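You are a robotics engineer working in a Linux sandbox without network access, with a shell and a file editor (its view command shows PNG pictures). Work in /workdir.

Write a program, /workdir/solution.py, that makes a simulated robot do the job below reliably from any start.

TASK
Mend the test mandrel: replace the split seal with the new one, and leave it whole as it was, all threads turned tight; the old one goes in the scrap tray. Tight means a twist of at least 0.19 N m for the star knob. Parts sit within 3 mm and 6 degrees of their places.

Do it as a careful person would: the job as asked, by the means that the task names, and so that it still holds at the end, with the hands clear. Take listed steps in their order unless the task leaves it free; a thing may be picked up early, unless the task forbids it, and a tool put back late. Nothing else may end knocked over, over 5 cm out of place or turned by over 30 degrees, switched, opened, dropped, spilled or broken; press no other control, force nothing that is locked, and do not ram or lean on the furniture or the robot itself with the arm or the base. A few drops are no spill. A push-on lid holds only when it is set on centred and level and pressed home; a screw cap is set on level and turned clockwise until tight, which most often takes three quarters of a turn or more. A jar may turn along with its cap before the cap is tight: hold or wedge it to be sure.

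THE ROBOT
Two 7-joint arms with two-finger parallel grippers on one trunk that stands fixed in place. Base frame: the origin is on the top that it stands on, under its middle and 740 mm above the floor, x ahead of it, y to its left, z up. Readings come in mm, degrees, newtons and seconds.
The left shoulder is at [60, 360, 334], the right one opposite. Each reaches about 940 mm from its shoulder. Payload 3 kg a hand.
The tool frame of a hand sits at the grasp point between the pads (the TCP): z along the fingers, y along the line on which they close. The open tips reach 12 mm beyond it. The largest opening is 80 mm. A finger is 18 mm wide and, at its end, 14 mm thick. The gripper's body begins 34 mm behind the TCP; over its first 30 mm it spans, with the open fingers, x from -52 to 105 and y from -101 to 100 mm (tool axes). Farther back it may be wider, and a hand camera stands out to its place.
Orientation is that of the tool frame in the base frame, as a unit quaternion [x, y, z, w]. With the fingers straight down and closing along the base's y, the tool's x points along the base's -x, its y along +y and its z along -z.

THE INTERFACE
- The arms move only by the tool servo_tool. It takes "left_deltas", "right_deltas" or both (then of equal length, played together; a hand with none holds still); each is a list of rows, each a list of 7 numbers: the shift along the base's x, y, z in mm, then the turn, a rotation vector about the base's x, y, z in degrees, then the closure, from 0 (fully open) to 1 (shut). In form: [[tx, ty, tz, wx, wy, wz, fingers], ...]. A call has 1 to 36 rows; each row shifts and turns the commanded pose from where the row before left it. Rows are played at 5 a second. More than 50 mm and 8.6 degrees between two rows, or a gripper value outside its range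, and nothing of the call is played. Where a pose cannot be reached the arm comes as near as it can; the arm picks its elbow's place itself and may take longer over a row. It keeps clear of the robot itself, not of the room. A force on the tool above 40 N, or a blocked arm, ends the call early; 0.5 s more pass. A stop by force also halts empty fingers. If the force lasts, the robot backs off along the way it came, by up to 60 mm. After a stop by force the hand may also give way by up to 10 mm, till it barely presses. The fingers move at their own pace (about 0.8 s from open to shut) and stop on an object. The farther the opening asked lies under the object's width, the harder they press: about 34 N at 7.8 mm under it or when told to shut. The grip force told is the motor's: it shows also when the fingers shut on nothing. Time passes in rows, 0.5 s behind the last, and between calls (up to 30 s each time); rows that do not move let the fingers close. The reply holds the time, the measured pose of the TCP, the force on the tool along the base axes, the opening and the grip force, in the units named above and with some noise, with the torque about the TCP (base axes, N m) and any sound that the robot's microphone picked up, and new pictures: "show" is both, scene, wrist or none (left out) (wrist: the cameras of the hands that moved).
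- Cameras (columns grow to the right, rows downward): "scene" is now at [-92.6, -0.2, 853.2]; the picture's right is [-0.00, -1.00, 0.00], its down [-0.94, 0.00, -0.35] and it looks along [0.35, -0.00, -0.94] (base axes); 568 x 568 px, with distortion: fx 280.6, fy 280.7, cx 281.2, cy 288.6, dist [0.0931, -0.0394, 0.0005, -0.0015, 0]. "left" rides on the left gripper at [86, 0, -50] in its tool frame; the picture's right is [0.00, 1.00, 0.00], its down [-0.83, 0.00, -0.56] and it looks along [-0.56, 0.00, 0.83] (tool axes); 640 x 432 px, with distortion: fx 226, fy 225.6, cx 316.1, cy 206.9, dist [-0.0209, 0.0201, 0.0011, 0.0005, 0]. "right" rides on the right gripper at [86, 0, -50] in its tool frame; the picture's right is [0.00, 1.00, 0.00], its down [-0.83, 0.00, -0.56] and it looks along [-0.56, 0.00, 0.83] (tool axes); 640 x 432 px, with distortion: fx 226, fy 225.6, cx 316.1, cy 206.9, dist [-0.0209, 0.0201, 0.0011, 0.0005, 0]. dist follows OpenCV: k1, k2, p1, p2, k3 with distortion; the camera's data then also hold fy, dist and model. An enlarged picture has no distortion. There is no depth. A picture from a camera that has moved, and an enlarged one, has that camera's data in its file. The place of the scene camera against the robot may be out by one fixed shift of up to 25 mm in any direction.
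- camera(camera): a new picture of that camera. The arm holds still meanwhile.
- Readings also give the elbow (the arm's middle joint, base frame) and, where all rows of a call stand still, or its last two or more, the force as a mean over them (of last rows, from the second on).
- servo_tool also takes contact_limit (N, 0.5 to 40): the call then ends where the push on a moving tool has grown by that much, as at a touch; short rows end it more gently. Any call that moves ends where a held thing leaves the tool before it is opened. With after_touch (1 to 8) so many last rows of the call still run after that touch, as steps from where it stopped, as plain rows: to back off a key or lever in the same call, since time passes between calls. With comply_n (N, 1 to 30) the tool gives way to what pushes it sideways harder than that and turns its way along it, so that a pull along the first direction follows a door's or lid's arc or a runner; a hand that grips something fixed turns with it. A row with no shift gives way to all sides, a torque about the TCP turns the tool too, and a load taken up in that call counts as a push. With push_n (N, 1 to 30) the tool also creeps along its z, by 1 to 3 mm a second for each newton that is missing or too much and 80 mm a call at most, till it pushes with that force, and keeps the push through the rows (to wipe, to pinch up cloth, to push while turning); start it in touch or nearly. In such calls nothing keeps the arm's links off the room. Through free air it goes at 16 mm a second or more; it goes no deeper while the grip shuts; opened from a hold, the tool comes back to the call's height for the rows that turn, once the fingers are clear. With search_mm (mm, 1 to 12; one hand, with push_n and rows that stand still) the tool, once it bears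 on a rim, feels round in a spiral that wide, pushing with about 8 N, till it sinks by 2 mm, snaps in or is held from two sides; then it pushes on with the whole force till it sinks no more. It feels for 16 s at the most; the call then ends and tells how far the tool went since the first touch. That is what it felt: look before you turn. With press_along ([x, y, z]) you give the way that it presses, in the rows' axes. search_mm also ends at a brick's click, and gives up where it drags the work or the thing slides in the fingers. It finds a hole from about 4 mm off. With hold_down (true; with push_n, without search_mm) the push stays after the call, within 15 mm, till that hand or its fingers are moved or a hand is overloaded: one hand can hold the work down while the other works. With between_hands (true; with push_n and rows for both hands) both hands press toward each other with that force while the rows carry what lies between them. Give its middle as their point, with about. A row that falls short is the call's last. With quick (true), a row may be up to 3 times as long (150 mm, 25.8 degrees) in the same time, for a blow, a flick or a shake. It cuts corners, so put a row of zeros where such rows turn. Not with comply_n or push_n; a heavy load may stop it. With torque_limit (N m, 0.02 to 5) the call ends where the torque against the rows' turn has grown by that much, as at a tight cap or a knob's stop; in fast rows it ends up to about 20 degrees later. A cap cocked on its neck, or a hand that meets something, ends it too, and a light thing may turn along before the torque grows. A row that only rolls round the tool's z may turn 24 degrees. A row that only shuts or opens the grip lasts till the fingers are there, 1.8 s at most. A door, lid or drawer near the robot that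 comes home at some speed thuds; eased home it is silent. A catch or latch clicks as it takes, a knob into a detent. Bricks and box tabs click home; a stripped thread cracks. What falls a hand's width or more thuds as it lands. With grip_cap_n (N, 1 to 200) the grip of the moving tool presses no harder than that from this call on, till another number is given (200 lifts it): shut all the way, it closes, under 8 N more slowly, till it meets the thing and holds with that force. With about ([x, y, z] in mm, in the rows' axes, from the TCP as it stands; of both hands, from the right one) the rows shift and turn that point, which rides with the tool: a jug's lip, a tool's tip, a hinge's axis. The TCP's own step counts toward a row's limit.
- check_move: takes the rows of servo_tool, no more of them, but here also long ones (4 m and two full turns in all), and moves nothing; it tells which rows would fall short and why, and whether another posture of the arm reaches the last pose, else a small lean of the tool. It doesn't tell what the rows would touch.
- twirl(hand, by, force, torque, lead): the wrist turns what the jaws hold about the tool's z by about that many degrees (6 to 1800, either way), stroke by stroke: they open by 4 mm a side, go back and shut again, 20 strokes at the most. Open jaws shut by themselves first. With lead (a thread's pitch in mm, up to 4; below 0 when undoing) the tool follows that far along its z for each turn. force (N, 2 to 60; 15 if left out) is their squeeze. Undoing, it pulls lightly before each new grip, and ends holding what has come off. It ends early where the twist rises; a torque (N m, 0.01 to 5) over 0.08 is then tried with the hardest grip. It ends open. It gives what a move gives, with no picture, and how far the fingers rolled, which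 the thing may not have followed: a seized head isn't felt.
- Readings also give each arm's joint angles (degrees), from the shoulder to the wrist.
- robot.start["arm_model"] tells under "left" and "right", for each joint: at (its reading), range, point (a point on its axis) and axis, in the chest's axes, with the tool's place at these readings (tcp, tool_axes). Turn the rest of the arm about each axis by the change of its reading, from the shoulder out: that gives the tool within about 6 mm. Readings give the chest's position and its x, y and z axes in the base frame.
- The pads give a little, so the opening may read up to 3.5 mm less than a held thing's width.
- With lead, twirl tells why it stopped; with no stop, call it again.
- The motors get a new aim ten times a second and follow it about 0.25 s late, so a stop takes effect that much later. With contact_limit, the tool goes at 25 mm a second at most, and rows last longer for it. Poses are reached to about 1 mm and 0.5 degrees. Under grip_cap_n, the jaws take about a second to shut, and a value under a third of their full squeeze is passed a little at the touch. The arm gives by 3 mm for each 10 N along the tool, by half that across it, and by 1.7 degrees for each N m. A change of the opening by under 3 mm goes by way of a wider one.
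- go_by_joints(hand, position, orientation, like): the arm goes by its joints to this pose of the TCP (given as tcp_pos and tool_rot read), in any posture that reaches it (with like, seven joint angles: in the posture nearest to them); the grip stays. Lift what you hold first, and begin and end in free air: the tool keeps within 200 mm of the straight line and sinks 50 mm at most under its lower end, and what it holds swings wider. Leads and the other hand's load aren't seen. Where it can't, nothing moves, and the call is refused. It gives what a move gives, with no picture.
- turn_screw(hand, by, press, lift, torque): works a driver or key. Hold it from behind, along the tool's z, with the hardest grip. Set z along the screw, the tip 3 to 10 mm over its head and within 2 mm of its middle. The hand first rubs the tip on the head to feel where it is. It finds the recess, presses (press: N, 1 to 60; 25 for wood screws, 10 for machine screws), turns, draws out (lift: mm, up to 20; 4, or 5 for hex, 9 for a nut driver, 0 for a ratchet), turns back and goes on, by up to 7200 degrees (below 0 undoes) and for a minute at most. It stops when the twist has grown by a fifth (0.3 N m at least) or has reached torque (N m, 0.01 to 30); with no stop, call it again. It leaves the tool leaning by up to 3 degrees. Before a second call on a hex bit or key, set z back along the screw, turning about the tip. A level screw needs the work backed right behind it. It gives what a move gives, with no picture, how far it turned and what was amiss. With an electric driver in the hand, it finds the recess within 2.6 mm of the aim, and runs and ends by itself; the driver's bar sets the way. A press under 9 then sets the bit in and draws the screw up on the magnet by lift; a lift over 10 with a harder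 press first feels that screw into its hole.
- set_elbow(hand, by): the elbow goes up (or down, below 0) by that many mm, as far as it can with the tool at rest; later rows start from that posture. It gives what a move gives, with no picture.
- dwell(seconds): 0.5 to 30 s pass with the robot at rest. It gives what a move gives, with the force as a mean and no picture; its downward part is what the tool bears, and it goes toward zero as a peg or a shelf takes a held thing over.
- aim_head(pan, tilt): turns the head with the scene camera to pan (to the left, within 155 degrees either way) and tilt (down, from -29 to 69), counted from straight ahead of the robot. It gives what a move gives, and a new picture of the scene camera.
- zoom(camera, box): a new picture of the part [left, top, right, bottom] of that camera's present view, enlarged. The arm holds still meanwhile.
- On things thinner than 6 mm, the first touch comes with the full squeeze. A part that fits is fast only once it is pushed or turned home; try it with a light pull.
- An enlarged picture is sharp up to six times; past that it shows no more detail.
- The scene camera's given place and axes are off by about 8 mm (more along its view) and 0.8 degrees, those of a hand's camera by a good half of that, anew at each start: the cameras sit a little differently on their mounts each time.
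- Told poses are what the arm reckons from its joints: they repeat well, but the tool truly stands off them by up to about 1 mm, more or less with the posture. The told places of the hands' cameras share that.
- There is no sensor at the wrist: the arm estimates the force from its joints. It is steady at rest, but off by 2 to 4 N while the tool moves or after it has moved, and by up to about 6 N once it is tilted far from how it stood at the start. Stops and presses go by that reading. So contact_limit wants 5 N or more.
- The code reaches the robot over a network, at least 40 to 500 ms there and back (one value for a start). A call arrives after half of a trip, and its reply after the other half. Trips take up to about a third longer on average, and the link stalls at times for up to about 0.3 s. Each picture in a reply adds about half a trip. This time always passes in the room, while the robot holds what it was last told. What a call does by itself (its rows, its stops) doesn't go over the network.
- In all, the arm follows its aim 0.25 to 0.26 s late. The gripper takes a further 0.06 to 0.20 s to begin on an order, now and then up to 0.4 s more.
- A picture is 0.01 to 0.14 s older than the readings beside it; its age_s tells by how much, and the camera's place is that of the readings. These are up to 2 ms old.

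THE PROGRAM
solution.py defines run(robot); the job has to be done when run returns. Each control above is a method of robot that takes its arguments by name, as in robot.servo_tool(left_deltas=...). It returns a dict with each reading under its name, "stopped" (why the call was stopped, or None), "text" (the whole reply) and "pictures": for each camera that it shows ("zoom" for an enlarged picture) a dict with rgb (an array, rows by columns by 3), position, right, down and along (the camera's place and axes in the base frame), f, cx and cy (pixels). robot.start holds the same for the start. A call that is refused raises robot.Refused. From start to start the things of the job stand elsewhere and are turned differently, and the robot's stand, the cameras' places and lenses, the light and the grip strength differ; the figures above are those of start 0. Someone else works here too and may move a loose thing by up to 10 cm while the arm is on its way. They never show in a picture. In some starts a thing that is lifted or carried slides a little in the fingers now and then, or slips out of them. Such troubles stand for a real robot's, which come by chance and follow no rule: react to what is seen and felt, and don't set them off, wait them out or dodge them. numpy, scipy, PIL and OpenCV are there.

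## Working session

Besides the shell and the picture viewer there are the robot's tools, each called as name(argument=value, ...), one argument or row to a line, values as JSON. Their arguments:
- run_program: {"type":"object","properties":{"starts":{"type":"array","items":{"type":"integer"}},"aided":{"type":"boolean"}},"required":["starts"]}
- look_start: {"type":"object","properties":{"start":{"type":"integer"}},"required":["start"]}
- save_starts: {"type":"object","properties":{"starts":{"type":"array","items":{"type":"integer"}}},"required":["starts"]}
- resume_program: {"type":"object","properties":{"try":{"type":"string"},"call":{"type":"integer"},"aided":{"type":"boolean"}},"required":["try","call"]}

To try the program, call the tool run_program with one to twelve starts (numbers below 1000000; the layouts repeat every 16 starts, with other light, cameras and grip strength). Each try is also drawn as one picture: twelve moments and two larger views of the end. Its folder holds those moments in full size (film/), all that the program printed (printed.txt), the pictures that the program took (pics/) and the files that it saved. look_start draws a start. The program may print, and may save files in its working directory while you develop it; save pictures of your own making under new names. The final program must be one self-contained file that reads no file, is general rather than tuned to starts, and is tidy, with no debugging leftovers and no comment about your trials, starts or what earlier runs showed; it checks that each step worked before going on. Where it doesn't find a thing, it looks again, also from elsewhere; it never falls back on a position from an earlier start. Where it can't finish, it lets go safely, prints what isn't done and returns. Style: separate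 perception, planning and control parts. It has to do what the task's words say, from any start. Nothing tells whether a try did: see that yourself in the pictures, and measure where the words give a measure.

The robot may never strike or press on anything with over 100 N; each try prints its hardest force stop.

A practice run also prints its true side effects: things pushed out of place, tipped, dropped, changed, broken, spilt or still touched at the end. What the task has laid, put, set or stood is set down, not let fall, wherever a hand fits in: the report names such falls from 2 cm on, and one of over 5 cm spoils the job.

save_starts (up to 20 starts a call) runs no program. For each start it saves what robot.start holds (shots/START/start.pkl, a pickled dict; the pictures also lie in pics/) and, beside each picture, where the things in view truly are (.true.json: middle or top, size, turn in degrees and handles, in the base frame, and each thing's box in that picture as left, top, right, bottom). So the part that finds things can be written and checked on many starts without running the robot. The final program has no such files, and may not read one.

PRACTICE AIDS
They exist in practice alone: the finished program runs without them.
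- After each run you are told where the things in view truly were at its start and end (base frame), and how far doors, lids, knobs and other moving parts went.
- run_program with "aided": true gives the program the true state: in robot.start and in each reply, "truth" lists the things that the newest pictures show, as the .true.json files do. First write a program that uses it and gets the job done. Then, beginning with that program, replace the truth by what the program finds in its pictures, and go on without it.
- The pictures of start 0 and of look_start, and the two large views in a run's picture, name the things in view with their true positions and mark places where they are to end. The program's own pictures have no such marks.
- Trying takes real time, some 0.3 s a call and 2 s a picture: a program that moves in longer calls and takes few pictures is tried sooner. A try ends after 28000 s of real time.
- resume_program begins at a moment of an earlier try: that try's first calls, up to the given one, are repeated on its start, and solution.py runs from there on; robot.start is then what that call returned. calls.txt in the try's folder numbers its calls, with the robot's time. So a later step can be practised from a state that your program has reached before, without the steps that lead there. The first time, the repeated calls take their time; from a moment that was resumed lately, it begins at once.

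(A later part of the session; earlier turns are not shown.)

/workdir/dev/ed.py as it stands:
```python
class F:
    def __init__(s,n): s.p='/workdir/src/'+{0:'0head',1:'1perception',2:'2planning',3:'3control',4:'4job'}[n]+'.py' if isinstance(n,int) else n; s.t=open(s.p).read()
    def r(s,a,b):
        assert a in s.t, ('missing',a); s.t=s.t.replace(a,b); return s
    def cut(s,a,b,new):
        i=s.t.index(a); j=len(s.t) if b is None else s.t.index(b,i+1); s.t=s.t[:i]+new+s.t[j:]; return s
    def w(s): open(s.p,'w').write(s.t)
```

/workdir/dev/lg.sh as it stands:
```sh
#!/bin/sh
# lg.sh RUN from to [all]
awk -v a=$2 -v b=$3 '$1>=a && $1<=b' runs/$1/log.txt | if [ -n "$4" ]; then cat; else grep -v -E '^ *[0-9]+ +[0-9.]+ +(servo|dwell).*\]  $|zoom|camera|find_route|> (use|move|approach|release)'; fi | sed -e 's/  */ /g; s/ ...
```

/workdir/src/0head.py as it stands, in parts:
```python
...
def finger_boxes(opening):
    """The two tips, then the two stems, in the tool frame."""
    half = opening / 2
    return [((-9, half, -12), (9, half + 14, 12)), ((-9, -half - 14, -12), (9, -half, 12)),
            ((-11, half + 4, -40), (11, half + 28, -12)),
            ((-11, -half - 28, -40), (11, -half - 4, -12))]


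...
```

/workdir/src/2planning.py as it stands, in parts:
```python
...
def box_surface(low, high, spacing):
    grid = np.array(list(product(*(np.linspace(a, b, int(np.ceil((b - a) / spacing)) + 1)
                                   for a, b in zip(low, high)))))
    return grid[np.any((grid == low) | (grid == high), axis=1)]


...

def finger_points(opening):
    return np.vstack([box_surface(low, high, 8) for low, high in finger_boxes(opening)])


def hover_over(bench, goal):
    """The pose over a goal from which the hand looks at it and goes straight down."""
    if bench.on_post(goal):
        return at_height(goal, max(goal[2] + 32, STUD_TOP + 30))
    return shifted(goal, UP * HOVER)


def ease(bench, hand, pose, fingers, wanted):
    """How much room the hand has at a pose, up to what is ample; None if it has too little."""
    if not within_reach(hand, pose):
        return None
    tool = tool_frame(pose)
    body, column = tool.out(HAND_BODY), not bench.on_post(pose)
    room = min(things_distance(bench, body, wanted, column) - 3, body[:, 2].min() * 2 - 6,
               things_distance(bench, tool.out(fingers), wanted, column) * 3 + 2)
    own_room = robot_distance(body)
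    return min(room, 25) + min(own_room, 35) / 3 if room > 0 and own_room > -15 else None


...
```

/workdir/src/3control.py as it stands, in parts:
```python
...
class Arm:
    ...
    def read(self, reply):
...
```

```bash
cd /workdir; n=$(grep -m1 'fingers met' runs/022_start24/log.txt | awk '{print $1}'); W=220 dev/lg.sh 022_start24 $((n-16)) $((n)) all | grep -v -E 'zoom|camera|find_leaf|knob|ring|split' | cut -c1-200; echo; n=$(grep -m1 'fingers met' runs/022_start11/log.txt | awk '{print $1}'); W=220 dev/lg.sh 022_start11 $((n-12)) $((n+22)) all | grep -v -E 'zoom|camera|find_leaf|knob|ring|split|\(True\)' | cut -c1-200
```

```text
 114 429.2 servo l 23 [300. 60.6 399.4] [-0.1 34. -0. ] F [0.6 -1.6 2.4] Tz 0.05 w 79.9 0.1 q [81 -20 -36 125 13 94 46] 
 115 431.3 go_by l 0 {'like': [55.0, 0.0, 0.0, 90.0, 0.0, 90.0, 0.0]} [378.3 -94.7 524.9] [-55.1 0.2 0.2] F [0.5 0.8 0.1] Tz 0.17 w 79.9 0.0 q [59 0 -4 90 0 90 0] 
 116 435.2 servo l 15 [504.3 361.4 616.6] [0.3 -0.2 -0.5] F [1.9 -0.5 -0.2] Tz 0.04 w 79.9 0.0 q [30 -17 -24 92 -6 103 6] 
 117 437.4 go_by l 0 {'like': [70.0, 0.0, -70.0, 58.0, 0.0, 122.0, 0.0]} [512.7 359.5 716.7] [0. 0. 0.] F [1.2 0.4 -0.3] Tz -0.03 w 79.9 0.1 q [59 0 -59 58 0 122 0] 
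 118 440.4 go_by r 0 {'like': [55.0, 0.0, 0.0, 90.0, 0.0, 90.0, 0.0]} [377.6 93.9 525.3] [55.2 0.1 -0.1] F [0.5 -2.3 1. ] Tz -0.14 w 79.9 0.2 q [79 0 -24 90 0 90 0] 
 119 443.6 servo r 12 [300. -59.7 399.8] [-0.4 34. -0.1] F [3.1 -3. 1.1] Tz -0.19 w 79.9 0.1 q [71 -18 -28 125 16 95 44] 
 119 443.6 > approach (new seal)
 120 443.6 = find_route (([174.6 174.3 17.8 -12.1 0. ], [174.6 174.3 18.9 -12.1 10. ], [174.6 174.3 17.8 87.9 0. ], [174.6 174.3 17.8 147.9 0. ], [174.6 174.3 17.8 167.9 0. ], [174.6 174.3 18.9 72.9 -
 121 448.5 servo r 12 [175.1 175.3 144.8] [-12.4 -0.3 0. ] F [-0.8 -0.9 4.2] Tz 0.05 w 79.9 0.0 q [88 16 -10 128 4 36 88] 
 122 448.5 = find_tray (True) None 
 122 448.5 = find_tray (False) <[190.8 215.2 0. ] tilt 0.0 head 28> 
 122 448.5 = find_part (new seal) <[176.6 173.7 12. ] tilt 0.0 head 6> TRUE [177.0, 173.0, 12.0] tilt 0
 123 448.5 = find_route (([176.6 173.7 17.7 -7.3 0. ], [176.6 173.7 17.7 7.7 0. ], [176.6 173.7 17.7 72.7 0. ], [176.6 173.7 17.7 172.7 0. ], [176.6 173.7 17.7 187.7 0. ], [176.6 173.7 19.7 82.7 -18. 
 124 453.1 servo r 2 [177.6 174.1 144.3] [-7.5 -0.3 0.1] F [1.3 -1. 2.5] Tz 0.03 w 79.9 0.0 q [87 16 -9 128 4 36 82] 
 125 453.1 = find_tray (True) None 
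 125 453.1 = find_tray (False) <[190.8 214.4 0. ] tilt 0.0 head 28> 
 125 453.1 = find_part (new seal) <[176.5 173.2 12. ] tilt 0.0 head -0> TRUE [177.0, 173.0, 12.0] tilt 0
 126 456.4 servo r 3 [177.3 173.8 58.9] [-7.6 -0.3 0.1] F [2.2 -1.7 2.1] Tz -0.01 w 79.9 0.1 q [85 28 -6 127 6 26 81] 
 127 456.4 = fit_lying (new seal) (<[176.7 173.2 12. ] tilt 0.0 head 8>, 0.89) TRUE [177.0, 173.0, 12.0] tilt 0
 127 456.4 = approach (new seal) [176.7 173.2 17.7 -7.3 0. ] TRUE [177.0, 173.0, 12.0] tilt 0
 128 458.4 servo r 1 [177.3 173.7 59.1] [-7.6 -0.3 0.1] F [2.3 -1.6 2.2] Tz -0.07 w 60.7 0.0 q [85 28 -6 127 6 26 81] 
 129 459.7 servo r 2 [177.1 173.1 41.4] [-7.6 -0.3 0.1] F [1.9 -0.7 1.9] Tz 0.15 w 60.7 0.1 q [84 30 -6 127 7 24 80] 
 130 461.6 servo r 8 {'cl': 8} [177.2 173.7 34.4] [-7.6 -0.3 0.1] F [0.6 0.1 4.1] Tz 0.01 w 60.7 0.0 q [84 31 -6 126 7 23 80] stopped in row 5 (right hand): TOUCH
 130 461.6 ! pick the fingers met something on their way round the new seal
 130 461.6 ! move the fingers met something on their way round the new seal
 130 461.6 > back_off ()

 187 493.8 = find_route (([80.8 182.2 17.7 87.8 0. ], [80.8 182.2 17.7 117.8 0. ], [80.8 182.2 17.7 52.8 0. ], [80.8 182.2 17.7 67.8 0. ], [80.8 182.2 18.9 72.8 -10. ], [80.8 182.2 18.9 52.8 -10. ], [
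 188 498.6 servo r 14 [79.9 181. 145.1] [87.9 -0.3 0.3] F [0. -1.6 -0.3] Tz -0.03 w 80.0 0.1 q [96 15 -8 129 4 35 -3] 
 189 498.6 = find_tray (False) <[123.6 177.4 0. ] tilt 0.0 head 28> 
 189 498.6 = find_part (new seal) <[82.3 184.1 12. ] tilt 0.0 head -7> TRUE [81.0, 184.0, 12.0] tilt 0
 190 498.6 = find_route (([82.3 184.1 17.7 72.7 0. ], [82.3 184.1 17.7 52.7 0. ], [82.3 184.1 18.9 72.7 -10. ], [82.3 184.1 18.9 87.7 10. ], [82.3 184.1 18.9 52.7 -10. ], [82.3 184.1 17.7 232.7 0. ], 
 191 502.2 servo r 4 [82. 183. 144.5] [72.9 -0.4 0.3] F [-0.4 -0.2 0. ] Tz -0.09 w 80.0 0.1 q [97 16 -10 129 5 35 11] 
 192 502.2 = find_tray (False) <[122.8 177. 0. ] tilt 0.0 head 28> 
 192 502.2 = find_part (new seal) <[82. 183.9 12. ] tilt 0.0 head -23> TRUE [81.0, 184.0, 12.0] tilt 0
 193 504.6 servo r 3 [82.4 183.4 59.5] [73. -0.4 0.3] F [0.4 -0.6 -0.1] Tz 0.1 w 80.0 0.0 q [97 27 -8 128 9 25 8] 
 194 504.6 = fit_lying (new seal) (<[81.9 183.7 12. ] tilt 0.0 head -12>, 0.91) TRUE [81.0, 184.0, 12.0] tilt 0
 194 504.6 = approach (new seal) [81.9 183.7 17.7 72.7 0. ] TRUE [81.0, 184.0, 12.0] tilt 0
 195 506.0 servo r 1 [82.3 183.1 59.4] [73.2 -0.3 0.4] F [0.4 -0.5 -0.2] Tz 0.07 w 61.0 0.0 q [97 27 -8 128 9 25 8] 
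 196 506.9 servo r 2 [81.4 182.4 41.8] [73.2 -0.3 0.4] F [-0.6 0.2 0.5] Tz 0.02 w 61.0 0.0 q [96 30 -7 127 10 23 8] 
 197 507.7 servo r 1 [82.7 183.4 41.2] [73.2 -0.3 0.4] F [-0.4 -0.3 0.3] Tz 0.03 w 61.0 0.1 q [96 30 -7 127 10 23 8] 
 198 508.5 servo r 1 [81.8 183.6 41.3] [73.2 -0.3 0.4] F [0. -0.8 -0.3] Tz 0.01 w 61.0 0.0 q [96 30 -7 127 10 23 8] 
 199 510.1 servo r 8 {'cl': 8} [81.4 184.3 34.2] [73.2 -0.3 0.4] F [-0.3 -0.5 0.5] Tz 0.07 w 61.0 0.2 q [96 31 -7 127 10 22 8] stopped in row 5 (right hand): TOUCH
 199 510.1 ! pick the fingers met something on their way round the new seal
 199 510.1 ! move the fingers met something on their way round the new seal
 199 510.1 > back_off ()
 200 511.2 dwell r 0 {'seconds': 0.5} [81.4 184.3 34.2] [73.2 -0.3 0.4] F [-0.5 -0.5 0.4] Tz 0.06 w 61.0 0.1 q [96 31 -7 127 10 22 8] 
 201 513.0 servo r 6 [81.6 183.8 75.8] [73.2 -0.4 -0.4] F [0.9 0. -1. ] Tz -0.11 w 61.0 0.0 q [98 25 -9 128 7 27 10] 
 202 514.1 servo r 1 [81.6 183.9 75.8] [73.2 -0.4 -0.4] F [0.4 0.1 -1.1] Tz -0.13 w 80.0 0.0 q [98 25 -9 128 7 27 10] 
 202 514.1 > move (new seal, method)
 202 514.1 > pick (new seal, [195.2 -20.5 73. ])
 202 514.1 > use (right)
 202 514.1 > approach (new seal)
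 203 514.1 = find_route (([81.9 183.7 17.7 97.7 0. ], [81.9 183.7 17.7 72.7 0. ], [81.9 183.7 17.7 52.7 0. ], [81.9 183.7 18.9 52.7 -10. ], [81.9 183.7 19.7 67.7 -18. ], [81.9 183.7 17.7 232.7 0. ], [
 204 517.2 servo r 6 [82.2 182.5 145.1] [97.5 -0.2 -0.3] F [0.2 -0.7 0. ] Tz -0.05 w 80.0 0.0 q [94 16 -6 129 2 35 -11] 
 205 517.2 = find_tray (False) <[123.6 177.8 0. ] tilt 0.0 head 28> 
 205 517.2 = find_part (new seal) <[82.1 184.5 12. ] tilt 0.0 head -3> TRUE [81.0, 185.0, 12.0] tilt 0
 206 517.2 = find_route (([82.1 184.5 17.7 87.7 0. ], [82.1 184.5 18.9 72.7 -10. ], [82.1 184.5 17.7 52.7 0. ], [82.1 184.5 17.7 147.7 0. ], [82.1 184.5 18.9 87.7 10. ], [82.1 184.5 17.7 232.7 0. ], [
 207 521.3 servo r 3 [82.7 183.6 144.8] [87.1 -0.3 -0.2] F [-0.3 -0.7 -0.3] Tz 0.04 w 80.0 0.0 q [95 16 -7 129 3 35 -1] 
 208 521.3 = find_tray (False) <[123.2 177.4 0. ] tilt 0.0 head 28> 
 208 521.3 = find_part (new seal) <[81.9 184.4 12. ] tilt 0.0 head -21> TRUE [81.0, 185.0, 12.0] tilt 0
 209 521.3 = find_route (([81.9 184.4 17.7 72.7 0. ], [81.9 184.4 17.7 52.7 0. ], [81.9 184.4 18.9 72.7 -10. ], [81.9 184.4 18.9 87.7 10. ], [81.9 184.4 18.9 52.7 -10. ], [81.9 184.4 17.7 232.7 0. ], 
 210 524.9 servo r 3 [82.1 183.6 144.9] [72.2 -0.4 -0.2] F [0.6 -0.4 0.3] Tz 0.1 w 80.0 0.0 q [99 16 -11 129 5 35 12] 
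 211 524.9 = find_tray (False) <[123.2 177.8 0. ] tilt 0.0 head 28> 
 211 524.9 = find_part (new seal) <[81.9 184.4 12. ] tilt 0.0 head 5> TRUE [81.0, 185.0, 12.0] tilt 0
 212 527.5 servo r 3 [82.7 183.8 59. ] [72.3 -0. -0.3] F [0.7 -0.8 -0.4] Tz 0.0 w 80.0 0.1 q [96 27 -8 128 8 26 10] 
 213 527.5 = fit_lying (new seal) (<[81.8 184.3 12. ] tilt 0.0 head -23>, 0.93) TRUE [81.0, 185.0, 12.0] tilt 0
 214 527.5 = find_route (([81.8 184.3 17.7 87.7 0. ], [81.8 184.3 18.9 72.7 -10. ], [81.8 184.3 17.7 52.7 0. ], [81.8 184.3 18.9 87.7 10. ], [81.8 184.3 17.7 147.7 0. ], [81.8 184.3 18.9 52.7 -10. ], 
 215 530.6 servo r 6 [82.2 184.4 144.5] [87.6 -0.1 -0.2] F [0.4 -0.8 0.1] Tz 0.05 w 80.0 0.1 q [97 16 -9 128 4 36 -2] 
 216 530.6 = find_tray (False) <[123.2 177.8 0. ] tilt 0.0 head 28> 
 216 530.6 = find_part (new seal) <[82.1 184.7 12. ] tilt 0.0 head 6> TRUE [81.0, 185.0, 12.0] tilt 0
 216 530.6 ! approach the place of the new seal does not settle
 216 530.6 ! pick the place of the new seal does not settle
 216 530.6 ! move the place of the new seal does not settle
 216 530.6 > back_off ()
 217 532.8 dwell r 0 {'seconds': 0.5} [82.3 184.3 144.5] [87.4 -0.1 -0.2] F [0.5 -0.7 -0.1] Tz 0.04 w 80.0 0.0 q [97 16 -9 128 4 36 -2] 
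 217 532.8 > withdraw ()
 219 536.5 servo r 15 [300.6 -60.8 399.4] [-0.3 33.8 -0.3] F [-1.5 -0.1 1.6] Tz -0.22 w 80.0 0.2 q [75 -18 -32 125 14 95 45] 
 220 538.3 go_by r 0 {'like': [55.0, 0.0, 0.0, 90.0, 0.0, 90.0, 0.0]} [377.2 94.7 525.2] [55.2 0. 0. ] F [0.4 -1.2 -0.5] Tz -0.09 w 80.0 0.1 q [58 0 -3 90 0 90 0] 
 221 541.3 servo r 12 [300.2 -60. 400.3] [-0.3 34. -0.1] F [-0.6 -0.3 1.2] Tz -0.03 w 80.0 0.1 q [48 -15 -8 125 20 97 39] 
 221 541.3 > survey (())
```

```bash
cd /workdir && python3 - <<'E'
exec(open('dev/ed.py').read())
f=F(2)
f.cut('def finger_points','def hover_over','''def finger_points(opening):
    """Points on the fingers; round their very ends they lie closer together than a tray's wall is thick."""
    boxes = finger_boxes(opening)
    ends = [np.insert(box_surface(low[:2], high[:2], 1.5), 2, low[2], axis=1) for low, high in boxes[:2]]
    return np.vstack([box_surface(low, high, 8) for low, high in boxes] + ends)


''')
f.r("wanted, column) * 3 + 2)","wanted, column) * 3 + 1.5)")
f.w()
E
W=200 dev/lg.sh 022_start17 0 290 | grep -E '!|fit_|find_part \(star|> (pick|lay|lower|screw|survey)|approach' | grep -v -E '! (move|pick)' | cut -c1-170 | head -70
```

```text
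 3 8.3 > survey ((mandrel), (leaflet))
 18 29.5 > survey ((scrap tray, new seal), (leaflet, seal tray))
 22 32.0 > pick (star knob, [195.5 80.2 109. ])
 26 39.2 = fit_on_post (star knob) (<[195.7 80.1 109.1] tilt 0.0 head 30>, 1.00) TRUE [195.0, 80.0, 109.0] tilt 0
 26 39.2 = approach (star knob) [195.7 80.1 113.1 122.9 0. ] TRUE [195.0, 80.0, 109.0] tilt 0
 46 281.2 > lay_down (function)
 52 293.2 = fit_held (star knob) (<[-0.2 0.3 3.8] tilt 179.7 head -84>, 0.95) world <[311.2 131.8 54.9] tilt 0.4 head -108> TRUE [311.0, 131.0, 55.0] tilt 0
 58 301.1 = fit_lying (star knob) (<[310.7 132. 13.2] tilt 0.1 head 12>, 0.97) TRUE [310.0, 132.0, 13.0] tilt 0
 58 301.1 > pick (pressure ring, [195.5 80.2 88. ])
 62 307.2 = fit_on_post (pressure ring) (<[195.4 80.1 87.7] tilt 0.0 head -24>, 1.00) TRUE [195.0, 80.0, 88.0] tilt 0
 62 307.2 = approach (pressure ring) [195.4 80.1 94.4 122.9 0. ] TRUE [195.0, 80.0, 88.0] tilt 0
 68 315.7 > lay_down (function)
 70 320.4 ! lay_down the right arm was stopped: stopped in row 18 (right hand): the held thing left the tool; the commanded pose is now the measured one
 75 327.3 = fit_on_post (pressure ring) (<[200.8 73.8 89.3] tilt 0.0 head 9>, 0.00) TRUE [295.0, 102.0, 7.0] tilt 180
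 78 330.8 = fit_on_post (pressure ring) (<[207.7 83.8 93.5] tilt 0.0 head -1>, 0.00) TRUE [295.0, 102.0, 7.0] tilt 180
 83 338.9 = find_part (star knob) <[311.5 181.3 13. ] tilt 0.0 head -19> TRUE [310.0, 183.0, 13.0] tilt 0
 84 338.9 = fit_lying (pressure ring) (<[296.7 100.8 7. ] tilt 0.0 head -7>, 0.98) TRUE [295.0, 102.0, 7.0] tilt 180
 84 338.9 > pick (pressure ring, [195.5 80.2 88. ])
 87 348.4 = find_part (star knob) <[310.9 184. 13. ] tilt 0.0 head -19> TRUE [310.0, 183.0, 13.0] tilt 0
 89 351.0 = fit_lying (pressure ring) (<[295.9 102.7 7. ] tilt 0.0 head -14>, 1.00) TRUE [295.0, 102.0, 7.0] tilt 180
 89 351.0 = approach (pressure ring) [295.9 102.7 14.9 212.8 10. ] TRUE [295.0, 102.0, 7.0] tilt 180
 97 361.5 > lay_down (function)
 100 368.9 = find_part (star knob) <[311.7 182.9 13. ] tilt 0.0 head -19> TRUE [310.0, 183.0, 13.0] tilt 0
 102 371.0 = fit_held (pressure ring) (<[-3. 0.3 8.3] tilt 170.3 head 48>, 0.96) world <[301.9 0.7 50. ] tilt 0.0 head 125> TRUE [302.0, 1.0, 50.0] tilt 180
 108 379.4 = fit_lying (pressure ring) (<[300.9 0.5 7. ] tilt 0.0 head -2>, 1.00) TRUE [301.0, 0.0, 7.0] tilt 180
 108 379.4 > pick (split seal, [207.2 -159.4 0. ])
 128 410.0 = fit_on_post (split seal) (<[195.7 80.3 73.5] tilt 0.0 head -0>, 0.93) TRUE [195.0, 80.0, 73.0] tilt 0
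 128 410.0 = approach (split seal) [195.7 80.3 79.2 -114.1 0. ] TRUE [195.0, 80.0, 73.0] tilt 0
 134 419.6 > lay_down (function)
 137 421.9 = find_part (star knob) None TRUE [310.0, 183.0, 13.0] tilt 0
 140 424.5 = find_part (star knob) None TRUE [310.0, 183.0, 13.0] tilt 0
 142 426.7 = fit_held (split seal) (<[-0.1 -0.1 5.6] tilt 179.4 head 66>, 0.95) world <[195.2 -170.3 53.4] tilt 0.1 head 4> TRUE [195.0, -170.0, 53.0] tilt 0
 148 434.3 = fit_lying (split seal) (<[195.4 -169.8 12.1] tilt 0.0 head -0>, 1.00) TRUE [195.0, -170.0, 12.0] tilt 0
 148 434.3 > pick (new seal, [196. 80.3 73. ])
 164 458.5 = find_part (star knob) <[312.5 182.3 13. ] tilt 0.0 head 42> TRUE [310.0, 183.0, 13.0] tilt 0
 166 461.1 = fit_lying (new seal) (<[52.1 132.3 27.5] tilt 82.1 head 92>, 0.31) TRUE [86.0, 176.0, 8.0] tilt 0
 169 465.7 = fit_lying (new seal) (<[64.4 134.3 8. ] tilt 0.0 head -0>, 0.00) TRUE [98.0, 197.0, 8.0] tilt 0
 171 470.3 ! approach the new seal is not where it was
 176 477.0 = fit_on_post (new seal) (<[194.6 80.6 102.1] tilt 4.2 head -8>, 0.10) TRUE [98.0, 197.0, 8.0] tilt 0
 179 480.5 = fit_on_post (new seal) (<[196. 83.5 72.9] tilt 0.0 head 37>, 0.00) TRUE [98.0, 197.0, 8.0] tilt 0
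 184 488.5 = find_part (star knob) <[311.7 181.6 13. ] tilt 0.0 head -18> TRUE [310.0, 183.0, 13.0] tilt 0
 185 488.5 = fit_lying (new seal) (<[100.1 195.9 8. ] tilt 0.0 head 12>, 1.00) TRUE [98.0, 197.0, 8.0] tilt 0
 185 488.5 > pick (new seal, [196. 80.3 73. ])
 188 494.9 = find_part (star knob) <[311.4 183.2 13.1] tilt 0.0 head -18> TRUE [310.0, 183.0, 13.0] tilt 0
 190 497.4 = fit_lying (new seal) (<[98.3 197.2 8. ] tilt 0.0 head 1>, 1.00) TRUE [98.0, 197.0, 8.0] tilt 0
 190 497.4 = approach (new seal) [98.3 197.2 13.7 90.9 0. ] TRUE [98.0, 197.0, 8.0] tilt 0
 196 506.4 > lower_onto_post (73.00)
 200 508.8 = fit_held (new seal) (<[0.3 -0.8 5.3] tilt 180.0 head -90>, 0.99) world <[196.3 79.9 133.7] tilt 0.2 head 33> TRUE [196.0, 80.0, 134.0] tilt 0
 208 520.6 = fit_on_post (new seal) (<[195.6 79.8 73.1] tilt 0.0 head 0>, 0.94) TRUE [195.0, 80.0, 73.0] tilt 0
 208 520.6 > pick (pressure ring, [196. 80.3 88. ])
 211 526.1 = find_part (star knob) <[311.4 183.5 13. ] tilt 0.0 head 41> TRUE [310.0, 183.0, 13.0] tilt 0
 213 528.6 = fit_lying (pressure ring) (<[301.1 0.9 7. ] tilt 0.0 head -5>, 1.00) TRUE [301.0, 0.0, 7.0] tilt 180
 213 528.6 = approach (pressure ring) [301.1 0.9 13.7 1.1 0. ] TRUE [301.0, 0.0, 7.0] tilt 180
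 221 539.3 > lower_onto_post (88.00)
 225 544.1 = fit_held (pressure ring) (<[1.5 -0.5 6.1] tilt 179.9 head -173>, 0.97) world <[197.2 79.1 133. ] tilt 0.2 head 116> TRUE [197.0, 79.0, 133.0] tilt 180
 231 553.0 = fit_on_post (pressure ring) (<[195.9 80.1 87.6] tilt 0.0 head -12>, 1.00) TRUE [195.0, 80.0, 88.0] tilt 180
 231 553.0 > pick (star knob, [196. 80.3 109. ])
 234 558.0 = find_part (star knob) <[311.3 183.6 13. ] tilt 0.0 head -19> TRUE [310.0, 183.0, 13.0] tilt 0
 236 560.0 = fit_lying (star knob) (<[311.1 183.7 13.3] tilt 0.1 head -19>, 0.94) TRUE [310.0, 183.0, 13.0] tilt 0
 236 560.0 = approach (star knob) [311.1 183.7 17.3 10.2 0. ] TRUE [310.0, 183.0, 13.0] tilt 0
 251 581.9 = fit_on_post (star knob) (<[196.7 83.7 108.9] tilt 0.0 head -7>, 0.12) TRUE [316.0, 162.0, 18.0] tilt 47
 254 585.5 = fit_on_post (star knob) (<[195.4 75.2 108.4] tilt 0.0 head -23>, 0.30) TRUE [316.0, 162.0, 18.0] tilt 47
 260 593.3 = fit_lying (star knob) (<[317.6 160.1 17.8] tilt 46.9 head 32>, 1.00) TRUE [316.0, 162.0, 18.0] tilt 47
 260 593.3 > pick (star knob, [196. 80.3 109. ])
 260 593.3 ! approach the right hand finds no way to its goal
 265 611.3 ! approach the left hand finds no way to its goal
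 268 617.2 > survey (())
 275 624.4 = fit_on_post (star knob) (<[200.8 83.7 126.1] tilt 10.5 head 15>, 0.21) TRUE [316.0, 162.0, 18.0] tilt 47
 278 627.9 = fit_on_post (star knob) (<[192.6 86.4 128.5] tilt 9.9 head -39>, 0.32) TRUE [316.0, 162.0, 18.0] tilt 47
 284 635.6 = fit_lying (star knob) (<[316.7 164.3 17.8] tilt 47.2 head 33>, 1.00) TRUE [316.0, 162.0, 18.0] tilt 47
```

```bash
cd /workdir && n=$(grep -m1 'did not come' runs/022_start17/log.txt | awk '{print $1}'); W=250 dev/lg.sh 022_start17 $((n-6)) $((n)) all | cut -c1-230; echo;  for n in $(grep 'pick the pressure ring did not come' runs/022_start11/log.txt | awk '{print $1}'); do W=250 dev/lg.sh 022_start11 $((n-5)) $((n-2)) all | cut -c1-230; done; W=200 dev/lg.sh 022_start11 0 186 | grep -E '!|fit_|> (pick|lay|lower|screw|survey)' | grep -v -E '! (move|pick)' | cut -c1-170; W=200 dev/lg.sh 022_start21 0 286 | grep -E '!|fit_held|bears' | grep -v -E '! (move|pick)' | cut -c1-170
```

```text
 240 563.9 servo r 1 [310.8 183.6 40.4] [10.2 0.3 0. ] F [2. -1.3 -0.6] Tz 0.1 w 53.0 0.1 q [-69 -51 133 111 55 44 21] 
 241 566.1 servo r 8 {'cl': 8} [311.2 183.6 16.4] [10.2 0.2 0. ] F [1.7 -1.7 0.6] Tz 0.12 w 53.0 0.1 q [-70 -53 135 110 57 43 20] 
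 242 567.7 servo r 1 [311.1 183.7 16.5] [10.2 0.2 0. ] F [2.3 -2.2 0.5] Tz 0.07 w 45.4 36.5 q [-70 -53 135 110 57 43 20] 
 243 571.0 servo r 9 {'cl': 22} [311.5 183.5 59.1] [10.2 0.3 0.1] F [2. 0.1 -1.5] Tz -0.2 w 0.0 28.4 q [-67 -49 131 112 54 46 22] stopped in row 9 (right hand): the held thing left the tool; the commanded pose is now the measured 
 243 571.0 > release ()
 244 572.4 servo r 1 [311.5 183.5 59. ] [10.2 0.3 0.1] F [2. 0. -1.6] Tz -0.15 w 53.3 0.0 q [-67 -49 131 112 54 46 22] 
 245 573.7 servo r 4 [311.2 182.9 101.2] [10.1 0.3 0.1] F [1.6 0. -0.6] Tz -0.21 w 53.3 0.0 q [-64 -45 126 113 50 49 24] 
 246 574.9 servo r 1 [311.4 182.9 101.4] [10.1 0.3 0.1] F [1.1 0.3 -0.8] Tz -0.24 w 79.9 0.2 q [-64 -45 126 113 50 49 24] 
 246 574.9 ! pick the star knob did not come along
 246 574.9 ! move the star knob did not come along
 246 574.9 > back_off ()

 62 308.6 servo r 8 {'cl': 8} [195.2 -19.4 94.6] [118.2 -0.1 -0.2] F [0.2 -0.2 -0.8] Tz -0.06 w 53.0 0.1 q [37 2 30 162 -4 16 -47] 
 63 310.3 servo r 1 [195.2 -19.4 94.7] [118.2 -0.1 -0.2] F [-0.1 -0.2 -1.1] Tz -0.03 w 45.8 34.9 q [37 2 30 162 -4 16 -47] 
 64 312.5 servo r 9 {'cl': 22} [195.2 -19.6 128.4] [118.2 -0.2 -0.3] F [0.4 -1.4 -0.6] Tz 0.11 w 0.0 27.3 q [39 -6 31 162 8 23 -56] stopped in row 8 (right hand): the held thing left the tool; the commanded pose is now the measure
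 64 312.5 > release ()
 65 313.7 servo r 1 [195.2 -19.6 128.3] [118.2 -0.2 -0.3] F [0.5 -1.2 -0.6] Tz 0.07 w 53.2 0.0 q [39 -6 31 162 8 23 -56] 
 78 324.8 servo r 8 {'cl': 8} [195.7 -20.3 94. ] [118.2 -0.3 0.2] F [0.5 -1.4 -0.3] Tz 0.11 w 53.0 0.1 q [37 2 30 162 -3 16 -48] 
 79 326.3 servo r 1 [195.7 -20.4 94.1] [118.2 -0.3 0.2] F [0.4 -1.7 -0.2] Tz 0.11 w 45.5 35.0 q [37 2 30 162 -3 16 -48] 
 80 328.6 servo r 9 {'cl': 22} [195.1 -20.6 128.9] [118.2 0.1 0.1] F [0.4 -1.1 -0.2] Tz -0.01 w 0.0 27.4 q [39 -7 31 162 9 24 -56] stopped in row 9 (right hand): the held thing left the tool; the commanded pose is now the measured
 80 328.6 > release ()
 81 329.9 servo r 1 [195.1 -20.6 128.9] [118.2 0.1 0.1] F [0.7 -0.9 -0.3] Tz -0.01 w 53.2 0.1 q [39 -7 31 162 9 24 -56] 
 3 7.5 > survey ((mandrel), (leaflet))
 18 29.9 > survey ((scrap tray, new seal), (leaflet, seal tray))
 22 32.1 > pick (star knob, [196.1 -20.5 109. ])
 26 39.2 = fit_on_post (star knob) (<[195.7 -20.4 108.7] tilt 0.0 head 30>, 1.00) TRUE [195.0, -20.0, 109.0] tilt 0
 44 284.1 > lay_down (function)
 49 290.4 = fit_held (star knob) (<[-1.2 -0.7 4.3] tilt 179.5 head -92>, 0.89) world <[311.8 29.8 55.6] tilt 0.6 head -95> TRUE [311.0, 30.0, 56.0] tilt 1
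 55 298.2 = fit_lying (star knob) (<[311.7 30.9 13.2] tilt 0.0 head 25>, 0.99) TRUE [310.0, 31.0, 13.0] tilt 0
 55 298.2 > pick (pressure ring, [196.1 -20.5 88. ])
 59 304.1 = fit_on_post (pressure ring) (<[195.4 -20.2 87.5] tilt 0.0 head -15>, 1.00) TRUE [195.0, -20.0, 88.0] tilt 0
 71 318.2 = fit_on_post (pressure ring) (<[195.8 -20.5 87.8] tilt 0.0 head -25>, 1.00) TRUE [195.0, -20.0, 88.0] tilt 0
 71 318.2 > pick (pressure ring, [196.1 -20.5 88. ])
 75 320.2 = fit_on_post (pressure ring) (<[195.6 -20.5 87.5] tilt 0.0 head -15>, 1.00) TRUE [195.0, -20.0, 88.0] tilt 0
 88 342.8 > survey (())
 95 351.8 = fit_on_post (pressure ring) (<[195.4 -20.4 87.8] tilt 0.0 head -23>, 1.00) TRUE [195.0, -20.0, 88.0] tilt 0
 95 351.8 > pick (pressure ring, [196.1 -20.5 88. ])
 99 353.8 = fit_on_post (pressure ring) (<[195.3 -20.4 87.5] tilt 0.0 head -14>, 1.00) TRUE [195.0, -20.0, 88.0] tilt 0
 105 363.5 > lay_down (function)
 110 370.9 = fit_held (pressure ring) (<[-1.2 0.9 7. ] tilt 179.9 head -48>, 0.99) world <[239.7 98.6 49.6] tilt 0.4 head 131> TRUE [239.0, 99.0, 50.0] tilt 0
 116 378.7 = fit_lying (pressure ring) (<[239.5 100.8 7. ] tilt 0.0 head 1>, 1.00) TRUE [238.0, 101.0, 7.0] tilt 0
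 116 378.7 > pick (split seal, [193.8 -274.2 0. ])
 137 415.9 = fit_on_post (split seal) (<[195.3 -20.5 73.2] tilt 0.0 head -0>, 0.91) TRUE [195.0, -20.0, 73.0] tilt 0
 142 425.6 > lay_down (function)
 144 428.2 ! lay_down the left arm was stopped: stopped in row 9 (left hand): the held thing left the tool; the commanded pose is now the measured one
 149 433.4 = fit_on_post (split seal) (<[197. -21.1 72.9] tilt 0.0 head -50>, 0.00) TRUE [211.0, -164.0, 8.0] tilt 0
 152 437.1 = fit_on_post (split seal) (<[195.3 -20.9 72.8] tilt 0.0 head -5>, 0.00) TRUE [211.0, -164.0, 8.0] tilt 0
 158 445.4 = fit_lying (split seal) (<[210.9 -165.2 8. ] tilt 0.0 head -3>, 1.00) TRUE [211.0, -164.0, 8.0] tilt 0
 158 445.4 > pick (split seal, [194.2 -272.6 0. ])
 163 454.7 = fit_lying (split seal) (<[210.4 -164.7 8. ] tilt 0.0 head -8>, 1.00) TRUE [211.0, -164.0, 8.0] tilt 0
 168 463.1 > lay_down (function)
 173 467.6 = fit_held (split seal) (<[-0.1 0.7 6.4] tilt 179.7 head 74>, 0.99) world <[194.8 -271.9 55.5] tilt 0.3 head -37> TRUE [195.0, -271.0, 56.0] tilt 0
 179 475.1 = fit_lying (split seal) (<[194.8 -270.6 12. ] tilt 0.1 head -4>, 1.00) TRUE [195.0, -270.0, 12.0] tilt 0
 179 475.1 > pick (new seal, [195.2 -20.5 73. ])
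 51 296.8 = fit_held (star knob) (<[0.1 -0.7 3.3] tilt 180.0 head -85>, 0.93) world <[301.1 19.9 55.5] tilt 0.3 head 38> TRUE [301.0, 19.0, 56.0] tilt 0
 71 329.4 = fit_held (pressure ring) (<[1.3 0.6 6.7] tilt 179.7 head -54>, 1.00) world <[330.2 111. 49.1] tilt 0.2 head -141> TRUE [330.0, 110.0, 49.0] tilt 0
 107 393.5 = fit_held (split seal) (<[-1.6 -0.2 6.4] tilt 179.5 head 67>, 0.99) world <[192.5 -170.5 54.1] tilt 0.6 head 2> TRUE [193.0, -170.0, 55.0] tilt 1
 134 447.4 ! lower_onto_post the right arm was stopped: stopped in row 11 (right hand): the held thing left the tool; the commanded pose is now the measured one
 163 493.9 = fit_held (new seal) (<[-2.3 -0.9 5.9] tilt 170.0 head -153>, 0.99) world <[195.4 82. 131.6] tilt 0.5 head 95> TRUE [196.0, 81.0, 132.0] tilt 0
 189 538.3 = fit_held (pressure ring) (<[-1.5 -0.2 7.9] tilt 179.7 head 173>, 0.94) world <[196. 81.3 129.6] tilt 0.4 head 129> TRUE [197.0, 80.0, 130.0] tilt 0
 218 583.6 = fit_held (star knob) (<[0.2 -0.3 1.1] tilt 179.8 head -20>, 0.97) world <[195.6 81.5 147.8] tilt 0.2 head -37> TRUE [196.0, 80.0, 148.0] tilt 0
 244 818.1 = bears_twist (0.19) True 
```

```bash
cd /workdir; wc -l src/*; ls runs | tail -20; cat build.sh
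```

```text
  222 src/0head.py
  524 src/1perception.py
  314 src/2planning.py
  192 src/3control.py
  440 src/4job.py
 1692 total
013_start2
013_start4
014_start0
015_start0
016_start12
017_start11
018_start11
019_start11
020_start11
021_start11
022_start11
022_start13
022_start17
022_start19
022_start2
022_start21
022_start23
022_start24
022_start26
022_start30
#!/bin/sh
# usage: build.sh [dev] [extra files]
cd /workdir
cat src/0head.py src/1perception.py src/2planning.py src/3control.py src/4job.py > solution.py
if [ "$1" = dev ]; then shift; cat dev/harness.py "$@" >> solution.py; fi
python3 -c "import solution"
```

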